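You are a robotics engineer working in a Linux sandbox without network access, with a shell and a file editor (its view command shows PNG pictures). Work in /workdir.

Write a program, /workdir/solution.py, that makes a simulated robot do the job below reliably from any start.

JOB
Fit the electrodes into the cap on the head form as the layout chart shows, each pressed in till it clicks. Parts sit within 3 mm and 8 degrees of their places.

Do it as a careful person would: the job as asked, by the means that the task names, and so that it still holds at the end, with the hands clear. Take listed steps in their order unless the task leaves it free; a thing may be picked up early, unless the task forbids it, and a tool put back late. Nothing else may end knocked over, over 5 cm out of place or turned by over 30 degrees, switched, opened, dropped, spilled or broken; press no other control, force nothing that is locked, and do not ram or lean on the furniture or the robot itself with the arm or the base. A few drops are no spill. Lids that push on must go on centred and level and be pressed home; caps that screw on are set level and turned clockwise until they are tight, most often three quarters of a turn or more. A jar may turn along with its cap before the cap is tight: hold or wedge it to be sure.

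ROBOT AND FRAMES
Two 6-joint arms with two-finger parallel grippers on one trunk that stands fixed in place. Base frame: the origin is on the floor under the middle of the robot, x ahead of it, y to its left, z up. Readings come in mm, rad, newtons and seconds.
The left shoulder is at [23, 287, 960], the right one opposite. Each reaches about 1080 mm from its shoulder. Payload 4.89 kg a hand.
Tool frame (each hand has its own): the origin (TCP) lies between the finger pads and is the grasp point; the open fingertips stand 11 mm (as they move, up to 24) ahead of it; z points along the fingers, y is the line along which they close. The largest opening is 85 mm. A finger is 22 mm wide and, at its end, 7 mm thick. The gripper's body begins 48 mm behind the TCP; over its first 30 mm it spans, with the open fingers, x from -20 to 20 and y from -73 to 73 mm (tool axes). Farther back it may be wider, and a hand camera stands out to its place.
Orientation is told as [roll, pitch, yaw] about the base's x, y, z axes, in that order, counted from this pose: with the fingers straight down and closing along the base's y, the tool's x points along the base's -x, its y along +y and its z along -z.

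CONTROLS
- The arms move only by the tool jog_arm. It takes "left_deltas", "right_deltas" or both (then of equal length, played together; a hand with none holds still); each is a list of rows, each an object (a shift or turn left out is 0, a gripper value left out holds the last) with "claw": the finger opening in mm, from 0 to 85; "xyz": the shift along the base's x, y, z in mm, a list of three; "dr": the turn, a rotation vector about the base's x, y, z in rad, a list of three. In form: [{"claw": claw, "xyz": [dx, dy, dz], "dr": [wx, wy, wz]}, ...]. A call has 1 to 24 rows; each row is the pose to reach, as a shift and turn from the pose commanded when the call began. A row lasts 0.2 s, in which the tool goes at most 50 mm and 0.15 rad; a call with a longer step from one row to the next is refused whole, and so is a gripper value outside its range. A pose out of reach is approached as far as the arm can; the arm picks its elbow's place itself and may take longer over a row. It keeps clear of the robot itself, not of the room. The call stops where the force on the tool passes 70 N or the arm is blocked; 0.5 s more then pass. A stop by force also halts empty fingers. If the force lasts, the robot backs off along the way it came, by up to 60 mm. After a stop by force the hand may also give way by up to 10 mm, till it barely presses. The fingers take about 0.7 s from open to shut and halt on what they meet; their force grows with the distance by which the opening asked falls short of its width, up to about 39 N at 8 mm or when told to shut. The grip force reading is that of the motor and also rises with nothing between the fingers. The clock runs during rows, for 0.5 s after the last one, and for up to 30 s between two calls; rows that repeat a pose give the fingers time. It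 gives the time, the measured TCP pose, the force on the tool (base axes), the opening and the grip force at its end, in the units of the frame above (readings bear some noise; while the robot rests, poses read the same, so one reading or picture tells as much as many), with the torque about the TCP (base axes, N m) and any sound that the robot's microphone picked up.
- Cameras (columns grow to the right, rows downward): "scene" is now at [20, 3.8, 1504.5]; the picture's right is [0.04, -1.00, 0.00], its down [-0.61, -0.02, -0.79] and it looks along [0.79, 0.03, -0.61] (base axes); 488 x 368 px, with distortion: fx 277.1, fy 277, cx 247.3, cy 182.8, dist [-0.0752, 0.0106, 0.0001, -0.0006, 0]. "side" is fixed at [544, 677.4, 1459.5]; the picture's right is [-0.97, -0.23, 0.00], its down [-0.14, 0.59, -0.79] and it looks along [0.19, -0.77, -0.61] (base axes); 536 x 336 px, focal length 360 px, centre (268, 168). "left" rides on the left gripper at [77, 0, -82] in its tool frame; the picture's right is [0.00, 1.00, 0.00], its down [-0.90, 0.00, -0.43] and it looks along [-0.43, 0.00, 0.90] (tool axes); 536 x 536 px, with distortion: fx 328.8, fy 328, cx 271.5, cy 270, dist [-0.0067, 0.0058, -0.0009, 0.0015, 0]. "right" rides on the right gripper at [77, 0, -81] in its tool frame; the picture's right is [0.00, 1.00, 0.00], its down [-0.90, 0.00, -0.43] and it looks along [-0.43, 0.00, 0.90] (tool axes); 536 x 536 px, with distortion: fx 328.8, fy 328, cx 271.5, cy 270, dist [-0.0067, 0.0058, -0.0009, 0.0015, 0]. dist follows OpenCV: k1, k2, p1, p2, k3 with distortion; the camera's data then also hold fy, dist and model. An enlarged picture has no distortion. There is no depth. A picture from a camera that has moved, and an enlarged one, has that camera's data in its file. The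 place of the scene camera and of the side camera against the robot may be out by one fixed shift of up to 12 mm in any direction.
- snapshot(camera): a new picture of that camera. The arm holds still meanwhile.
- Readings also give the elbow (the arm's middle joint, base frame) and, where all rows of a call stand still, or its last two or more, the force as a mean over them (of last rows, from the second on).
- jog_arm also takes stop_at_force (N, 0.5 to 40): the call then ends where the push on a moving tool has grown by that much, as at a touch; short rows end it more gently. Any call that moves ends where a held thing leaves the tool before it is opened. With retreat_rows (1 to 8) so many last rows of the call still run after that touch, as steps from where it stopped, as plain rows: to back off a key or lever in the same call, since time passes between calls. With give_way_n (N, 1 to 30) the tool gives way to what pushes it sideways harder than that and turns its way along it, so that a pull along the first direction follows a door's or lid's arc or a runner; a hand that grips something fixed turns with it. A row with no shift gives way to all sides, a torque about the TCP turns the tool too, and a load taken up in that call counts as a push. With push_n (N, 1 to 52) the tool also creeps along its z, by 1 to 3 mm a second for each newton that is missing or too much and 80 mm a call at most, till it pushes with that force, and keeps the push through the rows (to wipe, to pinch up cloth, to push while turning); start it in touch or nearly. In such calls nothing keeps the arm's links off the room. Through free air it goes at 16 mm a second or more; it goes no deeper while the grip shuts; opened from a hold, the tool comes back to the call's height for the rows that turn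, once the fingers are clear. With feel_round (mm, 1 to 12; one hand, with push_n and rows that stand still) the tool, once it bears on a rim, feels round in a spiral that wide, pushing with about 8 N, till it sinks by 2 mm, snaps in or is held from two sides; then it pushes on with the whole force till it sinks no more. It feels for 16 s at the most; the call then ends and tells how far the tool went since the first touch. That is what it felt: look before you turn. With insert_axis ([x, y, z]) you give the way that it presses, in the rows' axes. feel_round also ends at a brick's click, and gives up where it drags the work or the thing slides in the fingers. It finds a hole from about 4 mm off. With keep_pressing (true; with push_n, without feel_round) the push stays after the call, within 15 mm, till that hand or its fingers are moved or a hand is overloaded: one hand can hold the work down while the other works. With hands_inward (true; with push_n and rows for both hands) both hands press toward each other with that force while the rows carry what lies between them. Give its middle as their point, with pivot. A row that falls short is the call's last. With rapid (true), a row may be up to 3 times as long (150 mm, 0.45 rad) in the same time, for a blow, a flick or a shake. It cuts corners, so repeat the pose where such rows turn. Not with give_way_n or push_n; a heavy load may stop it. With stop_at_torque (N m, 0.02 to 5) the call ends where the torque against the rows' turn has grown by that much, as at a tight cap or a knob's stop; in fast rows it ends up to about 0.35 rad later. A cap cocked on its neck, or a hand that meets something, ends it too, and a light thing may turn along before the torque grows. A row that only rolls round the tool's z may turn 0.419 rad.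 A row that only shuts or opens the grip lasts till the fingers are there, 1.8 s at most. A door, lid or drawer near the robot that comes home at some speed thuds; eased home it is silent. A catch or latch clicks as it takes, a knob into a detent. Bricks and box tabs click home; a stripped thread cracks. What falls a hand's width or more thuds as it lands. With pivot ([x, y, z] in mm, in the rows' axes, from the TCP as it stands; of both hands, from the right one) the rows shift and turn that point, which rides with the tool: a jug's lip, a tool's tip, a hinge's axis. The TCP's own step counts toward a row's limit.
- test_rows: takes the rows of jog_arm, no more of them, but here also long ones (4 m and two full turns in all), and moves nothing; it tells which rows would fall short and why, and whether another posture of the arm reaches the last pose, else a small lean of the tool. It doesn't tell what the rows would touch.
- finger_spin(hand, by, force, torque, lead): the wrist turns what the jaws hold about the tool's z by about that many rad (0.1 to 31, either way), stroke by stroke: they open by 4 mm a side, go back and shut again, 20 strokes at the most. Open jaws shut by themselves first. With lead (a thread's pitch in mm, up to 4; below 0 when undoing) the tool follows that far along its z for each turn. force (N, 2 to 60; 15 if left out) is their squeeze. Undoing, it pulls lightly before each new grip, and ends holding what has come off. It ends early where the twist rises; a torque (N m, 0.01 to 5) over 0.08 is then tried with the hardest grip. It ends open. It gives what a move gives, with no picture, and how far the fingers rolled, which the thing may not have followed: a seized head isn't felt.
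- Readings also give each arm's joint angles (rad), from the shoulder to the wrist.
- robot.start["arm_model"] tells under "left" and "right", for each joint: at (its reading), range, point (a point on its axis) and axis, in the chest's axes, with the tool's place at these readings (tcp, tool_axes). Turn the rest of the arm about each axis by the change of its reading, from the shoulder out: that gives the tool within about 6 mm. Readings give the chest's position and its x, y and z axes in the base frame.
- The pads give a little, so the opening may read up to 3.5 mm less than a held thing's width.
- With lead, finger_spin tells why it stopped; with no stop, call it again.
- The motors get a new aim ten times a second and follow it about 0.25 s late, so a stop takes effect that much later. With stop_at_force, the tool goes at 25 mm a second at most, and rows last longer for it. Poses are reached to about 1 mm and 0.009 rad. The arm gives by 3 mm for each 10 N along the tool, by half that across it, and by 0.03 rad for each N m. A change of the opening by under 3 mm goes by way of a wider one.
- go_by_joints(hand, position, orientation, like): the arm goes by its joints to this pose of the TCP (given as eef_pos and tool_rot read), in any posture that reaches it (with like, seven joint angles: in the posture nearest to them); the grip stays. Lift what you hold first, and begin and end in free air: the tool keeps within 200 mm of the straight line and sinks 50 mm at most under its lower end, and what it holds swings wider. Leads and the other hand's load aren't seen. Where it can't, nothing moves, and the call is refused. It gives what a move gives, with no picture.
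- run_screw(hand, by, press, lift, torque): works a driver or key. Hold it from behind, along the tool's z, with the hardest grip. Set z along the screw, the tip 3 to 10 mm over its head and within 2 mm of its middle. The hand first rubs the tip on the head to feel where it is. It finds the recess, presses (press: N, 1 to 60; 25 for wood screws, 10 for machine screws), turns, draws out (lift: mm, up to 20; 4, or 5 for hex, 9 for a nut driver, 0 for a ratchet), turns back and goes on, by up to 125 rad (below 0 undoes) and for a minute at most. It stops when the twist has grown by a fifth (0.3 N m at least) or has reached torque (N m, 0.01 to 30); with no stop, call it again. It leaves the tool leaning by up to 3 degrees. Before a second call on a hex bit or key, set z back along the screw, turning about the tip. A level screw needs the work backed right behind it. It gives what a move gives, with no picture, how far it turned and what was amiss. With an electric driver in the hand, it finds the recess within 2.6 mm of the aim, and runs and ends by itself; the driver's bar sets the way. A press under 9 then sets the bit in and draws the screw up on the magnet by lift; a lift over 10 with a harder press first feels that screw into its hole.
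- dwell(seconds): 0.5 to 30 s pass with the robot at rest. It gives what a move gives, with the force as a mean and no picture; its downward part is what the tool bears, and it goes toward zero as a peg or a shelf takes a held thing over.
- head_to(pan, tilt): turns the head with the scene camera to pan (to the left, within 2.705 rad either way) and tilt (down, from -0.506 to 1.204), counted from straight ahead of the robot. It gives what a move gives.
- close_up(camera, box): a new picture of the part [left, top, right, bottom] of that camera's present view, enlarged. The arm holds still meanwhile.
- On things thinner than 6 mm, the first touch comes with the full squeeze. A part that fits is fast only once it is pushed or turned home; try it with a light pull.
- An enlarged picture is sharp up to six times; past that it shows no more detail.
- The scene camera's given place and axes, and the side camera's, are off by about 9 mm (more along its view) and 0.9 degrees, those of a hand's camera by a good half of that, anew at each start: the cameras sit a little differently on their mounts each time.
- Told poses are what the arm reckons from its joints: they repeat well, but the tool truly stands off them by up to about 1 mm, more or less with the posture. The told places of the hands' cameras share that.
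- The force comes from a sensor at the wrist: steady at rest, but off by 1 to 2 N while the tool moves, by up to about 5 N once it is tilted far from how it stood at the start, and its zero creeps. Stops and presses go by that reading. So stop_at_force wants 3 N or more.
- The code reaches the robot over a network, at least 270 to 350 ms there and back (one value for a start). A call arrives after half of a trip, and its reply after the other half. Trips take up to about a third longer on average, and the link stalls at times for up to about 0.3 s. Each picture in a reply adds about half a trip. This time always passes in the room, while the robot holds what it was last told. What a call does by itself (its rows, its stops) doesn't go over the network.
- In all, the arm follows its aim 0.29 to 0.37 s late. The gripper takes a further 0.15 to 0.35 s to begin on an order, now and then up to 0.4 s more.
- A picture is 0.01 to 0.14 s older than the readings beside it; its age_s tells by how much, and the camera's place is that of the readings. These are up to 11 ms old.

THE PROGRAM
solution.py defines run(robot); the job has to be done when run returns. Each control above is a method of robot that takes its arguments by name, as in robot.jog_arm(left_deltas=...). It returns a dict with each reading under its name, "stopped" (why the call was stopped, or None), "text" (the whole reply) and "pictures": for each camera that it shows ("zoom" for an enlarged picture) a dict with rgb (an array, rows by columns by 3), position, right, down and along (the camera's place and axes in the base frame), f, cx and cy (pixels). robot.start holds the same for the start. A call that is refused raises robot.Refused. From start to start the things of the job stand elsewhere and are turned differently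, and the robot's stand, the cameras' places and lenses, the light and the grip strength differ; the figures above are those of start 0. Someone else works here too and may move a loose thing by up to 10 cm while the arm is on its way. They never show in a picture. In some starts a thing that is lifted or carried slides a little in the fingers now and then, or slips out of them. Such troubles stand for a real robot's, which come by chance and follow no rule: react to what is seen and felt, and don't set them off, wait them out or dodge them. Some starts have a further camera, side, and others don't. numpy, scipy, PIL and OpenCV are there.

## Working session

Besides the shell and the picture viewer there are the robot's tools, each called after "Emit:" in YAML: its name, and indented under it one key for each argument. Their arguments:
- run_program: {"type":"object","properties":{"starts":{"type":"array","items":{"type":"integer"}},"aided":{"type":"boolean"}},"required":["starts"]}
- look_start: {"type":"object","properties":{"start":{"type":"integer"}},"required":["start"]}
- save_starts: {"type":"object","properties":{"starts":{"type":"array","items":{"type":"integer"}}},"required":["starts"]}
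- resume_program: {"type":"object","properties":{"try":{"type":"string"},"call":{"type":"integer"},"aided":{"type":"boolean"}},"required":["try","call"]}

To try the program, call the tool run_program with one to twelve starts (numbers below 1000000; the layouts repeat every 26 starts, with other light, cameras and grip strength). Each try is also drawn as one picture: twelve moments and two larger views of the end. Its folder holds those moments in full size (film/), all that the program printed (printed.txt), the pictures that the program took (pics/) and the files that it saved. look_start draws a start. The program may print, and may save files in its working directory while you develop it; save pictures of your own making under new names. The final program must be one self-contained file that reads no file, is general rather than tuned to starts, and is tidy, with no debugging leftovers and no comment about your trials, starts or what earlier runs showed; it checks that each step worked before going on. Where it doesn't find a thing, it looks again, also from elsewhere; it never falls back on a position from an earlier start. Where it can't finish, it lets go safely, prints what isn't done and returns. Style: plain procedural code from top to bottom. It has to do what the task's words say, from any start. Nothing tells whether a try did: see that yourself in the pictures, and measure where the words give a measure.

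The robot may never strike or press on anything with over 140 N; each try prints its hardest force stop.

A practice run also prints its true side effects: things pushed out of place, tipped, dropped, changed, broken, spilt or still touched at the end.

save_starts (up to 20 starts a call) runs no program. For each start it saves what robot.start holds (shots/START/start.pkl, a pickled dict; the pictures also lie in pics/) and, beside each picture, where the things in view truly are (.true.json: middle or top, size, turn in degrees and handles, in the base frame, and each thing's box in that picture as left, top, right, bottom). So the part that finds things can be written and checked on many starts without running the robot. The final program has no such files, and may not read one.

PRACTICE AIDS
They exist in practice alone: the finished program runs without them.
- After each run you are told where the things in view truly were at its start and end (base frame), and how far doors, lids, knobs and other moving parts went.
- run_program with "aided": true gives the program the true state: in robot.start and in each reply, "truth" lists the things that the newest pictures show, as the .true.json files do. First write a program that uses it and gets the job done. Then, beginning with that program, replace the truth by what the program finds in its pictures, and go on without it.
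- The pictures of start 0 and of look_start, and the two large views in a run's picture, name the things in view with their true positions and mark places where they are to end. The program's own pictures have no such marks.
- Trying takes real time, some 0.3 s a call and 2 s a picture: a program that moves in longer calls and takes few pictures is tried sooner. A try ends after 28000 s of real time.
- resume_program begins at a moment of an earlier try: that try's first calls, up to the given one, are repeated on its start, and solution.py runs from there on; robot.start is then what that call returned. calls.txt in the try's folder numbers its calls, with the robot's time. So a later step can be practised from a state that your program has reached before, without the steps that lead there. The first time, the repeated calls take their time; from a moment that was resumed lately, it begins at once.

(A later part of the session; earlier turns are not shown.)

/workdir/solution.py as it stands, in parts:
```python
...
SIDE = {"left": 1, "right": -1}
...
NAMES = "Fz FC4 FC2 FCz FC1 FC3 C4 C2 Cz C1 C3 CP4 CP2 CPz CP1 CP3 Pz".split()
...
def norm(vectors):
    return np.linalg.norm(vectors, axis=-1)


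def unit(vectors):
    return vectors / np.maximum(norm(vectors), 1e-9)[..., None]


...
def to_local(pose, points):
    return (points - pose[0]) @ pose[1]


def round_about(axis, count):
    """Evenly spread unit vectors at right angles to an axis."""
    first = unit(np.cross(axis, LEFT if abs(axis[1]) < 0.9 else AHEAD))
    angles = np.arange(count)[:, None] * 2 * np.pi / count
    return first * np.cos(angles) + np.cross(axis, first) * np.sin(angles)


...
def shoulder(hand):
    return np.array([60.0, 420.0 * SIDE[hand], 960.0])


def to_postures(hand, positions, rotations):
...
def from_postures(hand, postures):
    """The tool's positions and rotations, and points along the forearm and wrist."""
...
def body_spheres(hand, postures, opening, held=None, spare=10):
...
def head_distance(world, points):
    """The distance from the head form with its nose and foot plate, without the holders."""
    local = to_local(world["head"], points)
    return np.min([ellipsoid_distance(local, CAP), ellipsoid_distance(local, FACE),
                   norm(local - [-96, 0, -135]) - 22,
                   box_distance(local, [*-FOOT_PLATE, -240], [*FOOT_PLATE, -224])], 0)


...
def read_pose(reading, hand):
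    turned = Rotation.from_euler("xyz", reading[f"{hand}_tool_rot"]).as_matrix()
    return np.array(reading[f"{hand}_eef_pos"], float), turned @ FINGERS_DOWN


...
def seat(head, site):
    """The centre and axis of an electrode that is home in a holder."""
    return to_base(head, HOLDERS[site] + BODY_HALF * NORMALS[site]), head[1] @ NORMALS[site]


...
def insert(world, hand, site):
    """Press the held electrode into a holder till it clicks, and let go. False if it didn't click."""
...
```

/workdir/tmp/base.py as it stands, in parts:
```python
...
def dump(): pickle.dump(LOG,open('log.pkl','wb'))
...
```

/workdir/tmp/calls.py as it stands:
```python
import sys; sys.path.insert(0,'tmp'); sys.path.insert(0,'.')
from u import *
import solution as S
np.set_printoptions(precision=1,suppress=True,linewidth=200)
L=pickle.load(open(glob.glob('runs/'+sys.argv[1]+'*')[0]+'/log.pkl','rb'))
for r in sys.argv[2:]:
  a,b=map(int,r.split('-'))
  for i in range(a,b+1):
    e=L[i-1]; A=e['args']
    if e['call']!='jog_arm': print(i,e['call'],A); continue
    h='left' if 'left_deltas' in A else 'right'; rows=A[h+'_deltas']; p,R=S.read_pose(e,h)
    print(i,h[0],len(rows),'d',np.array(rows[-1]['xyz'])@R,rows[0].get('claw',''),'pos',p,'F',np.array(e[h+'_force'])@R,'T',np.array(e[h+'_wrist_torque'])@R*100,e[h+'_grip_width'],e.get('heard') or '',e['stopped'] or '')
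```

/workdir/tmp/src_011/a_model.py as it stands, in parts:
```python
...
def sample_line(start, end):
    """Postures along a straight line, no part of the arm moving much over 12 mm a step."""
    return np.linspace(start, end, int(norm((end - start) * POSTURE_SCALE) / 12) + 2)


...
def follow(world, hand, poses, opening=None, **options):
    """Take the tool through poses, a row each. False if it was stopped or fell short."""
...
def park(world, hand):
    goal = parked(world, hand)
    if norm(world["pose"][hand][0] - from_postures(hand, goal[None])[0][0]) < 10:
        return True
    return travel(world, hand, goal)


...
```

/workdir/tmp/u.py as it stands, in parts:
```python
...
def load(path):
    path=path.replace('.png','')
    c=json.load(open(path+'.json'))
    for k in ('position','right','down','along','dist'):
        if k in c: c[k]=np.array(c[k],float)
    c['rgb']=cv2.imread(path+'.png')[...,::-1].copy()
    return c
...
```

```bash
cd /workdir && sed -n '/^82 PLAN/,/^245 PLAN/p' runs/011_start58/notes.txt | grep -v 'press' | cut -c1-140; python3 tmp/calls.py 011_start58 86-90 142-147 154-158 218-226 350-353
```

```text
82 PLAN blue ('left', 0, 29.0, 0.4, 'C4')
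85 before [ 0.24,-0.15,-0.4 , 0.26]
88 gripped 16.8 [-0.7, 0. , 0.5] [ 0.9 ,-0.57, 0.3 ]
89 LOST
95 standing 0.03 [844.44,-23.93,737.89] 1.
95 PLAN green ('right', 0, 29.0, 0.4, 'Cz')
97 before [ 0.35,-0.16,-0.34, 0.42]
100 gripped 16.8 [-0.5,-0.3, 0.6] [ 0.7 ,-0.34, 0.11]
103 slide 0.92 0.82
109    >> jog_arm None snap []
109 short 0.7 1
115 standing 0.14 [ 909.03,-249.15, 737.89] 1.
115 PLAN yellow ('right', -15, 29.0, 2.3, 'FCz')
118 before [ 0.36, 0.12, 0.2 ,-0.26]
121 gripped 16.8 [-0.8, 0.3, 1.3] [-0.41,-0.44, 0.5 ]
125 slide -0.59 -0.8
130    >> jog_arm None snap []
131 short 1.82 1
138 standing 0.05 [ 905.72,-344.53, 737.89] 1.
138 PLAN red ('right', -30, 29.0, 1.2, 'CP3')
142 before [-0.14, 0.05, 0.26, 0.23]
145 gripped 16.8 [-0.6,-0.5,-0.8] [ 0.82, 0.54,-1.29]
146 LOST
150 standing 0.05 [ 826.92,-418.52, 737.89] 1.
150 PLAN red ('right', -15, 29.0, 0.8, 'CP3')
152 before [ 0.33, 0.08,-0.35,-0.15]
155 gripped 16.8 [-0.2, 0. , 0.1] [0.43,0.45,0.06]
157    >> jog_arm stopped in row 9 (right hand): the held thing left the tool; the commanded pose is now the measured one None []
157 LOST
161 standing 0.81 [ 880.19,-334.74, 737.89] 1.
163 anyhow 0.15 [ 881.43,-334.89,   8.5 ] [ 0.54,-0.84, 0.03] [-0.77, -0.62]
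163 PLAN red None
165 PLAN None None
168 standing 0.04 [ 609.57,-314.16, 737.89] 1.
168 PLAN red ('right', -15, 29.0, 0.7, 'CP3')
170 before [ 0.54,-0.17,-0.37, 0.07]
173 gripped 16.8 [ 0. ,-0.3,-0.3] [ 0.57,-0.55, 0.13]
176 slide 0.61 0.12
182    >> jog_arm None snap []
184 short -0.49 1
190 standing 0.07 [ 678.16,-364.78, 737.89] 1.
190 PLAN blue ('right', -15, 29.0, 0.8, 'C4')
193 before [-0.07,-0.11,-0.04,-0.1 ]
196 gripped 16.8 [-0.3, 0.5,-0.7] [ 0.44, 0.17,-0.66]
199 slide -1.52 -0.63
205    >> jog_arm None snap []
206 short 0.27 1
213 PLAN None None
216 standing 0.09 [ 887.71,-210.97, 737.89] 1.
216 PLAN orange ('right', -15, 29.0, 2.4, 'Fz')
220 before [-0.02,-0.25, 0.18, 0.14]
223    >> jog_arm None pop []
223 gripped 16.8 [-0.9, 0.2, 1. ] [-0.  ,-1.63, 2.96]
227 slide -1.54 -1.56
234    >> jog_arm None snap []
234 short -0.94 1
245 anyhow 0.18 [ 786.75,-368.2 ,   9.34] [-0., 0., 1.] [-0.75, -0.5]
245 PLAN red ('right', -120, 29.0, 3.1, [725.0, 30.0, 728.0])
86 l 11 d [ 0.3  0.1 45.4]  pos [704.1  52.4 774.8] F [-0.   0.8 -0.2] T [11.5  2.2 -1. ] 29.3  
87 l 8 d [ 0.  0. 18.]  pos [704.2  52.5 757.3] F [ 0.3 -0.2 -0.8] T [-3.  -5.3 -1. ] 29.3  
88 l 3 d [0. 0. 0.] 0.0 pos [704.3  52.5 756.3] F [ 0.7 -0.2 -0.5] T [-4.3 -9.1  0. ] 16.8  
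89 l 5 d [  0.   0. -63.]  pos [704.3  52.4 820.1] F [ 0.3  0.3 -0.1] T [ 4.6 -4.8  1. ] 0.0  
90 l 3 d [0. 0. 0.] 29.0 pos [704.3  52.4 820. ] F [ 0.3  0.5 -0.1] T [ 8.5 -3.   1. ] 28.8  
142 close_up {'camera': 'right', 'box': [178, 140, 382, 345]}
143 r 11 d [-0.1 -0.1 45.7]  pos [ 906.1 -347.4  776.5] F [1.  0.3 0.7] T [ -1.9 -14.1  -2.4] 29.5  
144 r 8 d [ 9.  -0.  15.6]  pos [ 905.8 -347.4  758.3] F [0.5 0.1 0.2] T [-6.6 -9.3 -2. ] 29.5  
145 r 3 d [0. 0. 0.] 0.0 pos [ 905.8 -347.4  758.3] F [0.9 0.5 0.4] T [ -2.2 -16.1  -2.2] 16.8  
146 r 5 d [ -8.9   0.2 -60.6]  pos [ 901.9 -370.   815.3] F [1.3 0.1 1.2] T [ -4.9 -19.5   0.4] 8.9  
147 r 3 d [0. 0. 0.] 29.0 pos [ 901.8 -370.   815.3] F [ 1.2 -0.2  0.9] T [ -8.6 -19.2  -2. ] 28.8  
154 r 8 d [ 4.6 -0.1 17.4]  pos [ 826.5 -419.9  758.9] F [0.4 0.2 0.1] T [-0.1 -7.  -3.1] 28.8  
155 r 3 d [0. 0. 0.] 0.0 pos [ 826.5 -419.9  759. ] F [ 0.1  0.2 -0.1] T [-0.7 -5.  -1.9] 16.8  
156 r 5 d [ -4.2   0.4 -62.4]  pos [ 818.8 -428.5  820.5] F [0.2 0.1 1.4] T [ 0.5 -2.8  0.9] 16.8  
157 r 17 d [ -22.2   90.  -113.2]  pos [ 820.5 -416.8  887.2] F [ 0.4 -0.6  1.1] T [-8.8 -2.5 -2.4] 0.0  stopped in row 9 (right hand): the held thing left the tool; the commanded pose is now the measured one
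158 r 3 d [0. 0. 0.] 29.0 pos [ 820.5 -415.5  887.6] F [ 0.7 -0.4  0.6] T [-8.5 -4.2 -1. ] 28.8  
218 r 20 d [ 79.6   8.9 -39.1]  pos [831.4 -86.9 888. ] F [ 0.4 -0.7 -0.2] T [-10.5  -4.2   3.4] 29.5  
219 r 13 d [-46.1 111.5  82.8]  pos [ 895.3 -199.4  820.1] F [-0.8 -1.5 -1.2] T [-19.7   9.2   4.2] 29.5  
220 close_up {'camera': 'right', 'box': [180, 154, 379, 353]}
221 r 10 d [ 0.3 -0.2 44.8]  pos [ 889.7 -209.1  776.9] F [-0.4 -0.9 -1.3] T [-12.7   5.2   3.4] 29.5  
222 r 8 d [ 4.6 -0.1 17.4]  pos [ 890.3 -209.5  761.6] F [-0.2 -1.  -1.2] T [-13.2   0.7   2.5] 29.5  
223 r 3 d [0. 0. 0.] 0.0 pos [ 889.8 -209.7  759.9] F [-0.5 -0.9 -0.9] T [-9.8  5.1  5.7] 16.8 pop 
224 r 5 d [ -4.5   0.4 -62.4]  pos [ 895.  -198.9  820.7] F [-0.6 -1.2 -0.8] T [-16.    5.8   3.2] 16.8  
225 r 20 d [ -27.6  -26.4 -266.9]  pos [ 747.  -244.4 1041.2] F [1.3 0.2 1.8] T [ -2.2 -17.1   1.1] 16.8  
226 r 7 d [ 98.2 -34.6 -24.9]  pos [ 665.  -279.   983.3] F [2.3 0.7 1.9] T [  6.5 -31.    1.5] 16.8  
350 r 8 d [-0. -0. 18.]  pos [636.8 -14.  756.7] F [ 0.7 -0.  -0.1] T [-2.5 -8.7  1. ] 29.5  
351 r 3 d [0. 0. 0.] 0.0 pos [636.8 -14.  756.8] F [ 0.6  0.1 -0.6] T [-2.5 -8.7  1. ] 16.8  
352 r 5 d [  0.1   0.1 -63. ]  pos [636.8 -14.  819.6] F [ 0.9  0.1 -0.1] T [  0.7 -13.3   2. ] 16.8  
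353 r 15 d [-275.3  -51.4 -279.8]  pos [ 763.1 -283.1 1040.9] F [ 0.2  0.1 -1.1] T [ 1.9  2.7 -0. ] 0.0 thud stopped in row 13 (right hand): the held thing left the tool; the commanded pose is now the measured one
```

```bash
cd /workdir && sed -n '/^506 PLAN/,$p' runs/011_start58/notes.txt | grep -v 'press' | cut -c1-140; cat > tmp/t17.py <<'E'
import sys; sys.path.insert(0,'tmp'); sys.path.insert(0,'.')
from u import *
import solution as S
np.set_printoptions(precision=2,suppress=True,linewidth=200)
d=sys.argv[1]; L=pickle.load(open(f'runs/{d}/log.pkl','rb')); W=pickle.load(open(f'runs/{d}/world.pkl','rb'))
for i in map(int,sys.argv[2:]):
    e=L[i-1]; w={**W,**pickle.loads(e['world'])}; h='left' if 'left_deltas' in e['args'] else 'right'
    pose=S.read_pose(e,h); P=S.to_postures(h,*pose); c,r=S.body_spheres(h,P,29); c=c[0]; r=r.copy(); r[43:]=40
    print(i,h,P[0],'elbow',e[h+'_elbow'],'joints',e[h+'_joint angles'],[S.NAMES[s] for s in w['fitted']])
    for s in w['fitted']:
        ctr,n=S.seat(w['head'],s); dd=S.norm(c-ctr)-r-11.5; print('   ',S.NAMES[s],dd.min().round(1),dd.argmin(),S.to_local(w['head'],c[dd.argmin()]))
    print('   head',(S.head_distance(w,c)-r).min(),(S.head_distance(w,c)-r).argmin())
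E
python3 tmp/t17.py 011_start58 221 222 223
```

```text
506 PLAN red ('right', 0, 29.0, 0.5, 'FC3')
509 before [ 0.51,-0.2 ,-0.53, 0.19]
512 gripped 16.8 [-1.2,-0.2, 1.1] [ 0.73,-0.05, 0.6 ]
515 slide 0.93 12.67
521    >> jog_arm None snap []
522 short 0.44 1
529 check CP4 1.
529 check Cz 1.
529 check FCz 1.
529 check CP3 1.
529 check C4 1.
529 check Fz 1.
529 check C2 1.
529 check C1 1.
529 check C3 1.
529 check FC4 1.
529 check FC3 1.
652    >> jog_arm None snap []
656 real 1605.82 cpu 52.78
221 right [  0.15 791.78  66.91  -0.16  -0.21  -2.26] elbow [459.0, -351.9, 1090.0] joints [0.15, 1.262, 0.0, 0.469, 1.567, 1.777, 2.257] ['CP4', 'Cz', 'FCz', 'CP3', 'C4']
    CP4 43.6 37 [130.17  98.24 -58.99]
    Cz 30.9 43 [ 24.6  -28.43  82.3 ]
    FCz 44.3 44 [-29.06 -36.71  91.08]
    CP3 59.9 49 [ 71.25 -39.44  75.12]
    C4 58.5 52 [ 33.44 108.52  77.57]
   head 20.844349128636587 40
222 right [  0.15 791.34  51.37  -0.16  -0.21  -2.26] elbow [461.0, -352.0, 1084.9] joints [0.15, 1.272, 0.0, 0.487, 1.599, 1.777, 2.257] ['CP4', 'Cz', 'FCz', 'CP3', 'C4']
    CP4 37.3 51 [55.95 57.   59.58]
    Cz 18.6 43 [ 24.43 -28.8   68.  ]
    FCz 32.9 44 [-28.97 -37.01  78.3 ]
    CP3 45.7 49 [ 70.86 -39.86  59.58]
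    C4 44.6 52 [ 33.1  108.12  61.96]
   head 16.395662335613782 0
223 right [  0.15 790.89  49.7   -0.16  -0.21  -2.26] elbow [461.0, -353.1, 1085.1] joints [0.148, 1.272, 0.0, 0.494, 1.606, 1.777, 2.258] ['CP4', 'Cz', 'FCz', 'CP3', 'C4']
    CP4 35.7 51 [55.55 56.76 57.91]
    Cz 17.3 43 [ 24.05 -29.02  66.56]
    FCz 31.9 44 [-29.3  -37.22  77.13]
    CP3 44.0 49 [ 70.43 -40.11  57.91]
    C4 42.9 52 [ 32.72 107.88  60.3 ]
   head 14.72418900876987 0
```

```bash
cd /workdir && python3 tmp/calls.py 011_start58 646-653; sed -n '220,225p' runs/011_start58/calls.txt | cut -c1-200; ls runs/011_start58/pics | head -8; python3 - <<'E'
import sys; sys.path.insert(0,'tmp'); sys.path.insert(0,'.')
from u import *
import solution as S
np.set_printoptions(precision=2,suppress=True,linewidth=200)
L=pickle.load(open('runs/011_start58/log.pkl','rb'))
for i in (221,222,223,224): print(i,L[i-1]['text'][-700:].split('right_eef_pos')[-1]); print(pickle.loads(L[i]['world'])['pose']['right'][0])
# how far short of the commanded pose do slow descents end, over all runs
import glob
out=[]
for d in glob.glob('runs/01[01]_*'):
    L=pickle.load(open(d+'/log.pkl','rb'))
    for i,e in enumerate(L[:-1]):
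        if e['call']!='jog_arm' or e['stopped']: continue
        h='left' if 'left_deltas' in e['args'] else 'right'; rows=e['args'][h+'_deltas']
        if len(rows)<2 or rows[-1]['xyz']!=rows[-2]['xyz'] or S.norm(np.array(e[h+'_force']))>4.5: continue
        want=pickle.loads(e['world'])['pose'][h][0]+rows[-1]['xyz']; err=np.array(e[h+'_eef_pos'])-want
        out.append((S.norm(err),d,i+1,err,S.to_postures(h,*S.read_pose(e,h))[0]))
out.sort(key=lambda o:-o[0]); print(len(out),np.percentile([o[0] for o in out],[50,90,99]))
for o in out[:25]: print(*o)
E
```

```text
646 r 3 d [0. 0. 0.] 29.0 pos [ 718.7 -278.5 1009.7] F [0.3 0.5 1.6] T [ 1.5 -6.   1.7] 28.8  
647 r 4 d [-57.1  -0.3 -15.4]  pos [ 775.7 -278.6 1025.3] F [ 0.3 -0.3 -0. ] T [-7. -4.  3.] 28.8  
648 r 3 d [0. 0. 0.] 0.0 pos [ 775.7 -278.7 1025.4] F [ 0.2 -0.5  0.5] T [-9. -4.  1.] 0.0  
649 r 10 d [ 0.1  0.  26. ]  pos [ 775.6 -278.7  999.8] F [ 0.8 -0.2 -0.6] T [-5. -8.  1.] 0.0  
650 r 2 d [0.1 0.  2. ]  pos [ 775.7 -278.7  998. ] F [ 0.9 -0.4 -0.2] T [-10. -13.   1.] 0.0  
651 r 2 d [0.1 0.  2. ]  pos [ 775.7 -278.9  995.8] F [ 1.1 -0.1 -0.6] T [ -3. -15.  -1.] 0.0  
652 r 2 d [0.1 0.  2. ]  pos [ 775.3 -279.4  994.3] F [ 1.  -0.5 -3.3] T [-3.  2.  1.] 0.0 snap 
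653 r 2 d [0.1 0.  2. ]  pos [ 775.3 -279.4  994.2] F [ 1.2 -0.2 -6.7] T [-5. -4.  1.] 0.0  
220 470.5 s close_up
221 473.8 s jog_arm
222 476.4 s jog_arm
223 478.3 s jog_arm
224 480.2 s jog_arm
225 485.4 s jog_arm
000_left.json
000_left.png
000_right.json
000_right.png
000_scene.json
000_scene.png
000_side.json
000_side.png
221 : [889.7, -209.1, 776.9]
right_tool_rot: [0.002, -0.262, -2.091]
right_force: [-0.8, 0.4, 1.4]
right_wrist_torque: [-0.02, -0.14, 0.0]
right_grip_width: 29.5
right_gripper_force: 0.1
right_joint angles: [0.15, 1.262, 0.0, 0.469, 1.567, 1.777, 2.257]
right_elbow: [459.0, -351.9, 1090.0]
right joints allow a turn about the tool's z of: [0.698, -5.236]
chest position: [0.1, -0.0, 959.8]
chest axes: [[1.0, 0.0, 0.0], [0.0, 1.0, 0.0], [0.0, 0.0, 1.0]]
head pan, tilt: [-0.225, 0.757]
[ 888.63 -209.38  776.73]
222 : [890.3, -209.5, 761.6]
right_tool_rot: [0.005, -0.26, -2.091]
right_force: [-0.8, 0.6, 1.2]
right_wrist_torque: [-0.06, -0.12, 0.01]
right_grip_width: 29.5
right_gripper_force: 0.1
right_joint angles: [0.15, 1.272, 0.0, 0.487, 1.599, 1.777, 2.257]
right_elbow: [461.0, -352.0, 1084.9]
right joints allow a turn about the tool's z of: [0.698, -5.236]
the right forearm leant on something, up to 17 N
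chest position: [0.1, 0.1, 959.8]
chest axes: [[1.0, 0.0, 0.0], [0.0, 1.0, -0.0001], [0.0, 0.0001, 1.0]]
head pan, tilt: [-0.225, 0.757]
[ 888.63 -209.38  758.73]
223 : [889.8, -209.7, 759.9]
right_tool_rot: [0.005, -0.26, -2.093]
right_force: [-0.9, 0.2, 1.0]
right_mean force: [-0.79, 0.5, 1.25]
right_wrist_torque: [-0.01, -0.12, -0.03]
right_grip_width: 16.8
right_gripper_force: 39.3
right_joint angles: [0.148, 1.272, 0.0, 0.494, 1.606, 1.777, 2.258]
right_elbow: [461.0, -353.1, 1085.1]
right joints allow a turn about the tool's z of: [0.698, -5.236]
the right forearm leant on something, up to 20 N
chest position: [0.0, -0.1, 959.8]
chest axes: [[1.0, 0.0, 0.0001], [0.0, 1.0, 0.0001], [-0.0001, -0.0001, 1.0]]
head pan, tilt: [-0.225, 0.757]
heard: pop
[ 888.63 -209.38  758.73]
224 : [895.0, -198.9, 820.7]
right_tool_rot: [0.005, -0.26, -2.091]
right_force: [-1.2, 0.3, 0.9]
right_wrist_torque: [-0.03, -0.17, 0.01]
right_grip_width: 16.8
right_gripper_force: 40.2
right_joint angles: [0.161, 1.281, 0.0, 0.316, 1.435, 1.775, 2.267]
right_elbow: [461.0, -348.0, 1080.9]
right joints allow a turn about the tool's z of: [0.698, -5.236]
the right forearm leant on something, up to 6 N
chest position: [0.1, -0.0, 959.8]
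chest axes: [[1.0, 0.0, 0.0], [0.0, 1.0, 0.0], [0.0, 0.0, 1.0]]
head pan, tilt: [-0.225, 0.757]
[ 894.45 -199.3   820.19]
3917 [1.19 1.91 3.03]
4.484533695557153 runs/011_start44 129 [0.5  1.4  4.23] [  0.28 677.2  244.67   0.15  -0.04   0.3 ]
4.18651695845535 runs/011_start43 77 [ 2.64 -2.16  2.42] [ -0.06 717.91 215.3    0.12   0.06   2.83]
4.046245718327345 runs/011_start44 316 [1.58 3.07 2.1 ] [ -0.14 640.8   67.59   0.47  -0.93   0.12]
3.9436667457548316 runs/011_start44 85 [1.53 2.8  2.32] [ -0.24 758.22 144.67   0.19  -0.7    0.05]
3.8583196383333407 runs/010_start47 101 [-0.93  1.99  3.17] [ -0.4  722.13 101.89   0.72  -0.53  -0.2 ]
3.8334911135595107 runs/011_start37 244 [0.02 3.1  2.25] [  0.64 689.96 120.05   0.02  -0.94  -0.32]
3.7423775316676053 runs/011_start43 246 [-0.68 -2.54  2.66] [ -0.26 559.25 160.5    0.34   0.51   0.61]
3.6810849998335176 runs/011_start44 135 [1.37 1.6  3.02] [  0.28 673.68 238.83   0.15  -0.04   0.31]
3.6336831788773813 runs/011_start43 100 [ 1.04 -2.77  2.11] [ -0.29 727.18 154.26   0.04   0.79  -2.82]
3.6198540506349 runs/010_start38 106 [2.21 1.23 2.59] [ -0.22 726.74 179.26  -0.2   -0.75  -0.27]
3.558076892009469 runs/011_start43 99 [ 1.04 -2.67  2.11] [ -0.29 726.51 153.69   0.05   0.79  -2.82]
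3.545079338149457 runs/011_start45 295 [-0.41  0.16  3.52] [  0.31 493.63 114.88   0.79  -0.05   0.09]
3.441009457885751 runs/011_start58 186 [ 1.15 -1.81  2.69] [ -0.29 672.39 201.69  -0.3    0.6   -0.36]
3.4349002403338034 runs/010_start39 273 [1.53 2.99 0.73] [ -0.   523.67 179.84  -0.48  -0.76  -0.87]
3.4058151904655665 runs/011_start44 109 [1.72 2.48 1.57] [ -0.2  723.08 139.89   0.15  -0.79  -0.04]
3.3827287623209217 runs/010_start39 151 [0.3  2.42 2.34] [ -0.45 520.34 263.82   0.     0.     0.45]
3.350127899978149 runs/011_start51 130 [-1.02  0.95  3.05] [ -0.8  682.73 150.72   0.44   0.42   0.36]
3.3258318004987495 runs/011_start58 222 [ 1.67 -0.12  2.87] [  0.15 791.34  51.37  -0.16  -0.21  -2.26]
3.3040660232023855 runs/011_start44 462 [-0.93  2.45  2.01] [  0.52 615.09 174.54   0.19  -0.58  -1.08]
3.3040660232023855 runs/011_start44 463 [-0.93  2.45  2.01] [  0.52 615.52 174.72   0.18  -0.58  -1.08]
3.2920024955655367 runs/011_start40 292 [-1.96 -0.95  2.47] [  0.38 497.22 140.51   0.57  -0.21   0.03]
3.2850615862710537 runs/011_start46 80 [2.05 1.95 1.66] [ -0.35 726.97 168.68   0.28  -0.4    1.21]
3.2824994002909365 runs/011_start46 175 [0.41 2.55 2.02] [  0.46 702.04 179.52  -0.1   -0.7    0.12]
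3.276651054315434 runs/010_start39 109 [1.34 2.58 1.51] [ -0.1  619.94 206.25  -0.58  -0.59  -0.78]
3.248916937629661 runs/010_start47 70 [0.14 2.87 1.51] [ -0.43 740.85 116.01   0.63  -0.21   1.11]
```

```bash
cd /workdir && python3 - <<'E'
import sys; sys.path.insert(0,'tmp'); sys.path.insert(0,'.')
from u import *
import solution as S, re, collections
np.set_printoptions(precision=1,suppress=True,linewidth=200)
kinds=collections.Counter(); keys=collections.Counter()
for d in sorted(glob.glob('runs/*')):
    if not os.path.exists(d+'/log.pkl'): continue
    L=pickle.load(open(d+'/log.pkl','rb'))
    for i,e in enumerate(L,1):
        if 'text' not in e: continue
        for l in e['text'].split('\n'):
            kinds[re.sub(r'-?\d+\.?\d*','#',l)[:70]]+=1
            if 'leant' in l or 'touch' in l: print(d,i,l,[k for k in e if 'lea' in k])
        keys.update(e.keys())
for k,v in kinds.items(): print(v,k)
print(list(keys))
E
```

```text
runs/009_start32 158 the right forearm leant on something, up to 11 N ['the right forearm leant on something, up to 11 N']
runs/009_start32 159 the right forearm leant on something, up to 18 N ['the right forearm leant on something, up to 18 N']
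runs/009_start32 161 the right forearm leant on something, up to 9 N ['the right forearm leant on something, up to 9 N']
runs/009_start32 204 the right forearm leant on something, up to 17 N ['the right forearm leant on something, up to 17 N']
runs/009_start32 205 the right forearm leant on something, up to 18 N ['the right forearm leant on something, up to 18 N']
runs/009_start32 207 the right forearm leant on something, up to 14 N ['the right forearm leant on something, up to 14 N']
runs/011_start58 222 the right forearm leant on something, up to 17 N ['the right forearm leant on something, up to 17 N']
runs/011_start58 223 the right forearm leant on something, up to 20 N ['the right forearm leant on something, up to 20 N']
runs/011_start58 224 the right forearm leant on something, up to 6 N ['the right forearm leant on something, up to 6 N']
8207 clock: #
8207 left_eef_pos: [#, #, #]
8207 left_tool_rot: [#, #, #]
8207 left_force: [#, #, #]
8207 left_wrist_torque: [#, #, #]
8207 left_grip_width: #
8207 left_gripper_force: #
8207 left_joint angles: [#, #, #, #, #, #, #]
8207 left_elbow: [#, #, #]
8207 right_eef_pos: [#, #, #]
8207 right_tool_rot: [#, #, #]
8207 right_force: [#, #, #]
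8207 right_wrist_torque: [#, #, #]
8207 right_grip_width: #
8207 right_gripper_force: #
8207 right_joint angles: [#, #, #, #, #, #, #]
8207 right_elbow: [#, #, #]
4117 left joints allow a turn about the tool's z of: [#, #]
8207 chest position: [#, #, #]
8207 chest axes: [[#, #, #], [#, #, #], [#, #, #]]
8207 head pan, tilt: [#, #]
4083 right joints allow a turn about the tool's z of: [#, #]
1721 # times; it has an f, cx and cy of its own
833 taken
1 left hand out of reach, approached as far as the arm can: row # (row #
1038 left_mean force: [#, #, #]
1038 right_mean force: [#, #, #]
289 heard: snap
6 heard: pop
1 right hand out of reach, approached as far as the arm can: row # (row 
7 heard: thud
4 stopped in row # (left hand): the held thing left the tool; the comman
9 the right forearm leant on something, up to # N
4 stopped in row # (right hand): the held thing left the tool; the comma
1 heard: thud, thud
['stopped', 'text', 'clock', 'left_eef_pos', 'left_tool_rot', 'left_force', 'left_wrist_torque', 'left_grip_width', 'left_gripper_force', 'left_joint angles', 'left_elbow', 'right_eef_pos', 'right_tool_rot', 'right_force', 'right_wrist_torque', 'right_grip_width', 'right_gripper_force', 'right_joint angles', 'right_elbow', "left joints allow a turn about the tool's z of", 'chest position', 'chest axes', 'head pan, tilt', 'call', 'args', 'last', 'pics', "right joints allow a turn about the tool's z of", '1.46 times; it has an f, cx and cy of its own', '1.53 times; it has an f, cx and cy of its own', '1.45 times; it has an f, cx and cy of its own', '1.61 times; it has an f, cx and cy of its own', '1.69 times; it has an f, cx and cy of its own', 'taken', 'left hand out of reach, approached as far as the arm can', '1.54 times; it has an f, cx and cy of its own', '1.60 times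; it has an f, cx and cy of its own', '1.68 times; it has an f, cx and cy of its own', '5.40 times; it has an f, cx and cy of its own', '3.78 times; it has an f, cx and cy of its own', '3.42 times; it has an f, cx and cy of its own', 'left_mean force', 'right_mean force', '3.95 times; it has an f, cx and cy of its own', '3.65 times; it has an f, cx and cy of its own', '3.12 times; it has an f, cx and cy of its own', 'heard', '2.89 times; it has an f, cx and cy of its own', '3.73 times; it has an f, cx and cy of its own', 'world', '5.31 times; it has an f, cx and cy of its own', '2.84 times; it has an f, cx and cy of its own', '1.62 times; it has an f, cx and cy of its own', '1.56 times; it has an f, cx and cy of its own', '1.36 times; it has an f, cx and cy of its own', '1.64 times; it has an f, cx and cy of its own', '1.51 times; it has an f, cx and cy of its own', '1.52 times; it has an f, cx and cy of its own', '2.59 times; it has an f, cx and cy of its own', '5.32 times; it has an f, cx and cy of its own', '2.82 times; it has an f, cx and cy of its own', '4.39 times; it has an f, cx and cy of its own', '2.47 times; it has an f, cx and cy of its own', '1.55 times; it has an f, cx and cy of its own', '1.67 times; it has an f, cx and cy of its own', '1.35 times; it has an f, cx and cy of its own', '1.50 times; it has an f, cx and cy of its own', 'right hand out of reach, approached as far as the arm can', '1.66 times; it has an f, cx and cy of its own', '4.26 times; it has an f, cx and cy of its own', '3.74 times; it has an f, cx and cy of its own', '1.59 times; it has an f, cx and cy of its own', '1.41 times; it has an f, cx and cy of its own', '1.72 times; it has an f, cx and cy of its own', '1.97 times; it has an f, cx and cy of its own', '1.70 times; it has an f, cx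 and cy of its own', '1.63 times; it has an f, cx and cy of its own', '1.42 times; it has an f, cx and cy of its own', '4.08 times; it has an f, cx and cy of its own', '2.60 times; it has an f, cx and cy of its own', '2.33 times; it has an f, cx and cy of its own', '4.05 times; it has an f, cx and cy of its own', '2.64 times; it has an f, cx and cy of its own', '2.35 times; it has an f, cx and cy of its own', '3.90 times; it has an f, cx and cy of its own', '2.54 times; it has an f, cx and cy of its own', '3.84 times; it has an f, cx and cy of its own', '2.25 times; it has an f, cx and cy of its own', '2.34 times; it has an f, cx and cy of its own', '3.92 times; it has an f, cx and cy of its own', '2.29 times; it has an f, cx and cy of its own', '2.50 times; it has an f, cx and cy of its own', '2.20 times; it has an f, cx and cy of its own', '3.88 times; it has an f, cx and cy of its own', '2.40 times; it has an f, cx and cy of its own', '3.63 times; it has an f, cx and cy of its own', '2.11 times; it has an f, cx and cy of its own', '3.91 times; it has an f, cx and cy of its own', '2.19 times; it has an f, cx and cy of its own', '4.11 times; it has an f, cx and cy of its own', '4.03 times; it has an f, cx and cy of its own', '3.39 times; it has an f, cx and cy of its own', '1.96 times; it has an f, cx and cy of its own', '1.75 times; it has an f, cx and cy of its own', '1.65 times; it has an f, cx and cy of its own', '1.44 times; it has an f, cx and cy of its own', '4.14 times; it has an f, cx and cy of its own', '2.67 times; it has an f, cx and cy of its own', '4.01 times; it has an f, cx and cy of its own', '2.39 times; it has an f, cx and cy of its own', '2.63 times; it has an f, cx and cy of its own', '2.37 times; it has an f, cx and cy of its own', '2.57 times; it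 has an f, cx and cy of its own', '3.98 times; it has an f, cx and cy of its own', '2.32 times; it has an f, cx and cy of its own', '4.17 times; it has an f, cx and cy of its own', '5.29 times; it has an f, cx and cy of its own', '4.31 times; it has an f, cx and cy of its own', '5.30 times; it has an f, cx and cy of its own', '4.29 times; it has an f, cx and cy of its own', '4.06 times; it has an f, cx and cy of its own', '2.36 times; it has an f, cx and cy of its own', '4.12 times; it has an f, cx and cy of its own', '4.04 times; it has an f, cx and cy of its own', '4.84 times; it has an f, cx and cy of its own', '4.02 times; it has an f, cx and cy of its own', '3.89 times; it has an f, cx and cy of its own', '4.24 times; it has an f, cx and cy of its own', '2.51 times; it has an f, cx and cy of its own', '3.86 times; it has an f, cx and cy of its own', '2.24 times; it has an f, cx and cy of its own', '5.18 times; it has an f, cx and cy of its own', '2.23 times; it has an f, cx and cy of its own', '3.82 times; it has an f, cx and cy of its own', '3.58 times; it has an f, cx and cy of its own', '2.16 times; it has an f, cx and cy of its own', '5.00 times; it has an f, cx and cy of its own', '2.44 times; it has an f, cx and cy of its own', '2.14 times; it has an f, cx and cy of its own', '2.15 times; it has an f, cx and cy of its own', '2.95 times; it has an f, cx and cy of its own', '2.77 times; it has an f, cx and cy of its own', '2.94 times; it has an f, cx and cy of its own', '1.84 times; it has an f, cx and cy of its own', 'truth', '1.57 times; it has an f, cx and cy of its own', '1.39 times; it has an f, cx and cy of its own', '1.71 times; it has an f, cx and cy of its own', '2.26 times; it has an f, cx and cy of its own', '5.24 times; it has an f, cx and cy of its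 own', '2.55 times; it has an f, cx and cy of its own', '2.31 times; it has an f, cx and cy of its own', '2.53 times; it has an f, cx and cy of its own', '3.70 times; it has an f, cx and cy of its own', '3.87 times; it has an f, cx and cy of its own', '2.49 times; it has an f, cx and cy of its own', '2.22 times; it has an f, cx and cy of its own', '2.58 times; it has an f, cx and cy of its own', '2.38 times; it has an f, cx and cy of its own', '1.85 times; it has an f, cx and cy of its own', '2.68 times; it has an f, cx and cy of its own', '2.41 times; it has an f, cx and cy of its own', '2.66 times; it has an f, cx and cy of its own', '4.07 times; it has an f, cx and cy of its own', '5.34 times; it has an f, cx and cy of its own', '2.30 times; it has an f, cx and cy of its own', '4.27 times; it has an f, cx and cy of its own', '4.97 times; it has an f, cx and cy of its own', '4.13 times; it has an f, cx and cy of its own', '1.77 times; it has an f, cx and cy of its own', '1.49 times; it has an f, cx and cy of its own', '2.72 times; it has an f, cx and cy of its own', '2.46 times; it has an f, cx and cy of its own', '4.15 times; it has an f, cx and cy of its own', '2.83 times; it has an f, cx and cy of its own', '4.34 times; it has an f, cx and cy of its own', '5.45 times; it has an f, cx and cy of its own', '2.78 times; it has an f, cx and cy of its own', '4.49 times; it has an f, cx and cy of its own', '2.74 times; it has an f, cx and cy of its own', '2.56 times; it has an f, cx and cy of its own', '4.35 times; it has an f, cx and cy of its own', 'stopped in row 10 (left hand)', '4.32 times; it has an f, cx and cy of its own', '2.79 times; it has an f, cx and cy of its own', '2.45 times; it has an f, cx and cy of its own', '3.52 times; it has an f, cx and cy of its own',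 '3.20 times; it has an f, cx and cy of its own', '1.47 times; it has an f, cx and cy of its own', '1.43 times; it has an f, cx and cy of its own', '2.52 times; it has an f, cx and cy of its own', '3.68 times; it has an f, cx and cy of its own', '3.85 times; it has an f, cx and cy of its own', '2.21 times; it has an f, cx and cy of its own', '4.99 times; it has an f, cx and cy of its own', '3.64 times; it has an f, cx and cy of its own', '2.12 times; it has an f, cx and cy of its own', '2.48 times; it has an f, cx and cy of its own', '3.71 times; it has an f, cx and cy of its own', '5.09 times; it has an f, cx and cy of its own', '2.27 times; it has an f, cx and cy of its own', '1.82 times; it has an f, cx and cy of its own', '3.53 times; it has an f, cx and cy of its own', '3.93 times; it has an f, cx and cy of its own', '5.19 times; it has an f, cx and cy of its own', '5.14 times; it has an f, cx and cy of its own', '5.04 times; it has an f, cx and cy of its own', '3.96 times; it has an f, cx and cy of its own', '4.42 times; it has an f, cx and cy of its own', '1.22 times; it has an f, cx and cy of its own', '1.80 times; it has an f, cx and cy of its own', '2.09 times; it has an f, cx and cy of its own', '2.65 times; it has an f, cx and cy of its own', 'the right forearm leant on something, up to 11 N', 'the right forearm leant on something, up to 18 N', 'the right forearm leant on something, up to 9 N', 'the right forearm leant on something, up to 17 N', 'the right forearm leant on something, up to 14 N', '2.43 times; it has an f, cx and cy of its own', 'stopped in row 12 (right hand)', '4.83 times; it has an f, cx and cy of its own', '4.30 times; it has an f, cx and cy of its own', '1.74 times; it has an f, cx and cy of its own', '2.81 times; it has an f, cx and cy of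 its own', '4.41 times; it has an f, cx and cy of its own', '2.85 times; it has an f, cx and cy of its own', '2.61 times; it has an f, cx and cy of its own', '4.37 times; it has an f, cx and cy of its own', '2.92 times; it has an f, cx and cy of its own', '4.56 times; it has an f, cx and cy of its own', '2.69 times; it has an f, cx and cy of its own', '5.94 times; it has an f, cx and cy of its own', '2.70 times; it has an f, cx and cy of its own', '1.86 times; it has an f, cx and cy of its own', '4.25 times; it has an f, cx and cy of its own', '3.77 times; it has an f, cx and cy of its own', '2.04 times; it has an f, cx and cy of its own', '1.58 times; it has an f, cx and cy of its own', '1.38 times; it has an f, cx and cy of its own', '3.60 times; it has an f, cx and cy of its own', '3.57 times; it has an f, cx and cy of its own', '2.17 times; it has an f, cx and cy of its own', '4.95 times; it has an f, cx and cy of its own', '2.07 times; it has an f, cx and cy of its own', '3.81 times; it has an f, cx and cy of its own', '2.28 times; it has an f, cx and cy of its own', '4.70 times; it has an f, cx and cy of its own', '4.36 times; it has an f, cx and cy of its own', '1.98 times; it has an f, cx and cy of its own', '1.99 times; it has an f, cx and cy of its own', '3.97 times; it has an f, cx and cy of its own', '2.90 times; it has an f, cx and cy of its own', '2.71 times; it has an f, cx and cy of its own', '3.99 times; it has an f, cx and cy of its own', '5.25 times; it has an f, cx and cy of its own', '2.73 times; it has an f, cx and cy of its own', '3.76 times; it has an f, cx and cy of its own', '1.81 times; it has an f, cx and cy of its own', '3.45 times; it has an f, cx and cy of its own', '5.69 times; it has an f, cx and cy of its own', '2.88 times; it has an f,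 cx and cy of its own', '3.21 times; it has an f, cx and cy of its own', '3.08 times; it has an f, cx and cy of its own', '4.46 times; it has an f, cx and cy of its own', '3.10 times; it has an f, cx and cy of its own', '4.09 times; it has an f, cx and cy of its own', '2.91 times; it has an f, cx and cy of its own', '3.22 times; it has an f, cx and cy of its own', '1.40 times; it has an f, cx and cy of its own', '3.94 times; it has an f, cx and cy of its own', 'stopped in row 14 (left hand)', '1.76 times; it has an f, cx and cy of its own', '1.48 times; it has an f, cx and cy of its own', '2.42 times; it has an f, cx and cy of its own', '2.75 times; it has an f, cx and cy of its own', '2.86 times; it has an f, cx and cy of its own', '4.21 times; it has an f, cx and cy of its own', '4.22 times; it has an f, cx and cy of its own', '1.83 times; it has an f, cx and cy of its own', '4.55 times; it has an f, cx and cy of its own', '1.73 times; it has an f, cx and cy of its own', '2.99 times; it has an f, cx and cy of its own', '4.38 times; it has an f, cx and cy of its own', '3.11 times; it has an f, cx and cy of its own', '2.76 times; it has an f, cx and cy of its own', '3.01 times; it has an f, cx and cy of its own', '2.98 times; it has an f, cx and cy of its own', '5.23 times; it has an f, cx and cy of its own', '2.62 times; it has an f, cx and cy of its own', 'stopped in row 16 (left hand)', '2.96 times; it has an f, cx and cy of its own', '4.61 times; it has an f, cx and cy of its own', '3.79 times; it has an f, cx and cy of its own', '1.79 times; it has an f, cx and cy of its own', '4.71 times; it has an f, cx and cy of its own', '4.00 times; it has an f, cx and cy of its own', '3.14 times; it has an f, cx and cy of its own', 'stopped in row 8 (right hand)', '4.79 times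; it has an f, cx and cy of its own', '3.05 times; it has an f, cx and cy of its own', '3.04 times; it has an f, cx and cy of its own', '6.01 times; it has an f, cx and cy of its own', '3.02 times; it has an f, cx and cy of its own', '6.00 times; it has an f, cx and cy of its own', '2.93 times; it has an f, cx and cy of its own', '5.57 times; it has an f, cx and cy of its own', '5.51 times; it has an f, cx and cy of its own', 'stopped in row 20 (left hand)', '2.80 times; it has an f, cx and cy of its own', '5.46 times; it has an f, cx and cy of its own', '3.80 times; it has an f, cx and cy of its own', '2.87 times; it has an f, cx and cy of its own', '1.78 times; it has an f, cx and cy of its own', '3.03 times; it has an f, cx and cy of its own', '4.18 times; it has an f, cx and cy of its own', '1.87 times; it has an f, cx and cy of its own', '4.16 times; it has an f, cx and cy of its own', '4.65 times; it has an f, cx and cy of its own', '2.97 times; it has an f, cx and cy of its own', 'stopped in row 9 (right hand)', 'the right forearm leant on something, up to 20 N', 'the right forearm leant on something, up to 6 N', 'stopped in row 13 (right hand)', '1.88 times; it has an f, cx and cy of its own']
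```

```bash
cd /workdir && cat > tmp/t18.py <<'E'
import sys; sys.path.insert(0,'tmp'); sys.path.insert(0,'.')
from u import *
import solution as S
np.set_printoptions(precision=1,suppress=True,linewidth=200)
out=[]
for d in sorted(glob.glob('runs/009*')+glob.glob('runs/01*')):
    L=pickle.load(open(d+'/log.pkl','rb'))
    for i,e in enumerate(L,1):
        if e['call']!='jog_arm' or 'world' not in e: continue
        w=pickle.loads(e['world']); h='left' if 'left_deltas' in e['args'] else 'right'
        if w['head'] is None or h not in w['head_for']: continue
        P=S.to_postures(h,*S.read_pose(e,h)); links=S.from_postures(h,P)[2][0]
        hd=P[0,0]; outw=np.array([np.cos(hd),np.sin(hd),0]); inw=S.SIDE[h]*np.cross(outw,S.UP)
        first=S.shoulder(h)+P[0,1]*outw+P[0,2]*S.UP; u=S.unit(links[1]-links[0]); dn=np.cross(u,inw); dn*=-np.sign(dn[2])
        pts=[]
        for s in range(17):
            c,n=S.seat(w['head'],s); ring=S.round_about(n,16)
            pts.append(c-9*n+9.8*ring)
            if s in w['fitted']: pts.append(c+8.5*n+8.2*ring)
        q=(np.vstack(pts)-first)@np.array([u,inw,dn]).T
        r=S.norm(q-np.c_[np.clip(q[:,0],0,392),np.zeros((len(q),2))]); k=r.argmin()
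        ri=S.norm(q-np.c_[np.zeros(len(q)),np.clip(q[:,1],0,134),np.zeros(len(q))]); j=ri.argmin()
        out.append((r[k],d[5:],i,h[0],q[k],'leant' in e['text'],ri[j],q[j],(np.array(e[h+'_elbow'])-first)@np.array([u,inw,dn]).T))
out.sort(key=lambda o:o[0]); last=None
for o in out[:45]:
    if last==(o[1],round(o[0]/2)): continue
    last=(o[1],round(o[0]/2)); print(round(o[0],1),*o[1:6],o[8])
out.sort(key=lambda o:o[6]); print()
for o in out[:24:2]: print(round(o[6],1),o[1],o[2],o[7],o[5])
E
python3 tmp/t18.py
```

```text
57.0 011_start58 223 r [52.6 24.4 51.5] True [391.7   6.5  -0.1]
58.2 009_start32 204 r [48.1 17.3 55.6] True [391.    6.8   1.4]
58.2 011_start58 222 r [53.  24.2 52.9] True [391.6   7.5  -0.2]
58.2 009_start32 205 r [48.  18.1 55.4] True [392.4   7.5  -0.1]
60.8 011_start35 84 r [-24.1 -10.2  54.9] False [391.7   7.4   0.2]
63.9 009_start34 250 l [59.3 16.5 61.8] False [391.7   6.7   0.3]
65.9 011_start45 79 r [-31.1  -9.2  57.4] False [392.1   7.6  -0.1]
68.6 011_start58 99 r [-27.3 -27.5  56.6] False [392.    7.2   0.6]
69.7 009_start28 311 r [-38.8 -11.   56.9] False [392.3   6.6   0.8]
69.8 011_start58 100 r [-25.4 -29.2  58.1] False [391.9   6.8  -0.6]
69.8 009_start28 310 r [-38.8 -11.   57. ] False [392.3   6.6   0.8]
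69.9 009_start32 203 r [47.5 19.6 67.1] False [392.2   7.1   0.2]
70.2 011_start58 121 r [55.1 52.2 46.9] False [391.6   7.    0.3]
70.9 009_start28 114 r [-51.3 -28.9  39.6] False [392.1   6.5  -0.4]
71.0 011_start58 221 r [52.4 23.9 66.8] False [392.2   7.7  -0.5]
72.1 009_start32 157 r [49.1 25.6 67.4] False [391.6   7.4   0.1]
75.3 011_start54 243 r [-64.1 -21.5  33.1] False [391.5   7.   -0.2]
75.4 010_start47 113 r [-50.  -49.5  27. ] False [392.1   6.7   0.1]
78.6 009_start32 64 r [  3.3 -33.7  71. ] False [391.6   6.9   0.1]
79.0 011_start35 83 r [-28.  -10.   73.2] False [392.    7.2  -0. ]
79.2 009_start34 249 l [56.2 16.7 77.4] False [391.5   6.4   0.5]
82.1 011_start58 119 r [56.1 52.6 63.1] False [391.7   7.2   1. ]
83.9 011_start54 242 r [-75.5 -35.9   6.6] False [392.    6.9  -0.7]
84.0 011_start45 78 r [-35.5 -11.9  75.2] False [391.3   6.6   0.4]
85.1 011_start58 98 r [-31.8 -29.9  73.1] False [392.1   7.3   0.1]
86.6 009_start28 309 r [-2.5  3.2 86.5] False [392.1   7.4  -0.2]
87.7 009_start32 86 r [  2.2 -46.8  74.2] False [392.3   7.1  -0.5]
87.8 010_start47 112 r [-60.3 -49.9  39.8] False [392.5   6.7   0.2]
93.8 009_start32 63 r [  7.7 -47.9  80.7] False [391.9   6.8  -0.5]
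95.1 011_start37 157 l [-87.1   3.8  37.9] False [392.1   6.7  -0.2]
95.1 010_start38 259 r [-91.8 -20.   14.4] False [392.2   6.4   0.4]

60.8 011_start35 84 [-24.1 -10.2  54.9] False
63.0 011_start58 121 [ 7.7 61.8 62.5] False
63.7 009_start32 204 [ 5.6 61.5 63.5] True
65.9 011_start45 79 [-31.1  -9.2  57.4] False
66.9 010_start39 60 [-21.4 163.3  56.2] False
67.8 009_start32 159 [43.8 32.2 51.8] True
68.3 010_start39 59 [-20.  164.3  57.9] False
69.2 011_start58 222 [ 8.3 34.7 68.7] True
69.8 011_start58 100 [-25.4 -29.2  58.1] False
70.9 009_start28 114 [-51.3 -28.9  39.6] False
71.2 011_start58 462 [ -6.5 154.   68. ] False
73.0 009_start32 87 [ -1.9 -32.1  65.5] False
```

```bash
cd /workdir && grep -n "chart\|mount" runs/010_start39/notes.txt | head; cat > tmp/probe.py <<'E'

import pickle
def strain(P): return np.zeros(len(P))
def run(robot):
    L=pickle.load(open('/workdir/runs/010_start39/log.pkl','rb'))
    w={**pickle.load(open('/workdir/runs/010_start39/world.pkl','rb')),**pickle.loads(L[45]['world'])}
    w['robot']=robot; w['tight']=False; w['pose']={h:read_pose(robot.start,h) for h in SIDE}
    h='left'; park(w,'right'); park(w,'left'); top=w['head'][0]; out=[]
    def goto(P):
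        path=sample_line(to_postures(h,*w['pose'][h])[0],P); path=path[::-2][::-1]
        poses=list(zip(*from_postures(h,path)[:2])); return follow(w,h,poses+poses[-1:])
    rel=top-shoulder(h); rad=norm(rel[:2]); bear=np.arctan2(rel[1],rel[0])
    # (beyond first along the arm, inward of first, pitch, lean, spin)
    for along,inw,pitch,lean,spin in [(0,0,1.45,0,0),(0,-30,1.45,0,0),(30,7,1.45,0,0),(-50,7,1.45,0,0),(-110,7,1.45,0,0),(-165,7,1.45,0,0),(0,45,1.45,0,0),(0,80,1.45,0,0),(0,110,1.45,0,0),(0,134,1.45,0,0),(0,160,1.45,0,0),
                                      (0,134,0,-1.25,1.5),(50,134,0,-1.25,1.5),(100,134,0,-1.25,1.5),(100,100,0,-1.25,1.5),(125,134,0,-1.25,1.5)]:
        P=np.array([bear+np.arcsin(inw/rad),np.sqrt(rad**2-inw**2)-along,top[2]-960+170,pitch,lean,spin])
        goto(P); P[2]-=100; goto(P)
        for k in range(45):
            P[2]-=1.5; follow(w,h,list(zip(*from_postures(h,P[None])[:2]))*2); r=w['reading']
            if 'leant' in r['text'] or r['stopped'] or norm(np.array(r[h+'_force']))>9: break
        Q=to_postures(h,*read_pose(r,h))[0]
        print(along,inw,pitch,lean,'height',round(Q[2]+960-top[2],1),round(P[2]+960-top[2],1),[l[9:] for l in r['text'].split('\n') if 'leant' in l or 'reach' in l],r['stopped'],r[h+'_force'])
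        out.append((along,inw,read_pose(r,h),r['text']))
        P[2]=top[2]-960+170; goto(P)
    pickle.dump((w['head'],out),open('probe.pkl','wb'))
E
cat src/a_model.py src/b_see.py src/c_plan.py src/d_act.py tmp/probe.py > solution.py; python3 tmp/calls.py 010_start39 43-47
```

```text
2:8 chart 9.98 [923.19, 17.9 ,860.5 ] [240.43,238.1 ,-91.4 ]
9:28 mount right [-2.06, 2.92,12.38] [-0.16,-0.42, 0.42] [562.31, 30.32,951.95, -0.79] 0.15
16:47 mount left [-1.25, 3.99, 6.94] [0.19,0.25,0.29] [561.04, 28.96,952.14, -0.79] 0.16
17:50 chart 10.82 [883.56, 20.96,860.74] [232.67,223.5 ,-91.4 ] 17
43 close_up {'camera': 'left', 'box': [115, 106, 428, 419]}
44 l 19 d [ 32.8 -10.4 -50.1]  pos [ 535.5  -12.2 1061.1] F [0.  0.4 0.8] T [3.1 0.5 6. ] 29.2  
45 close_up {'camera': 'left', 'box': [108, 6, 435, 333]}
46 l 20 d [-87.1 -13.8   0.4]  pos [ 550.5   75.  1063.1] F [0.8 0.1 0.1] T [  2.8 -13.9   2.4] 29.2  
47 close_up {'camera': 'left', 'box': [108, 6, 435, 333]}
```

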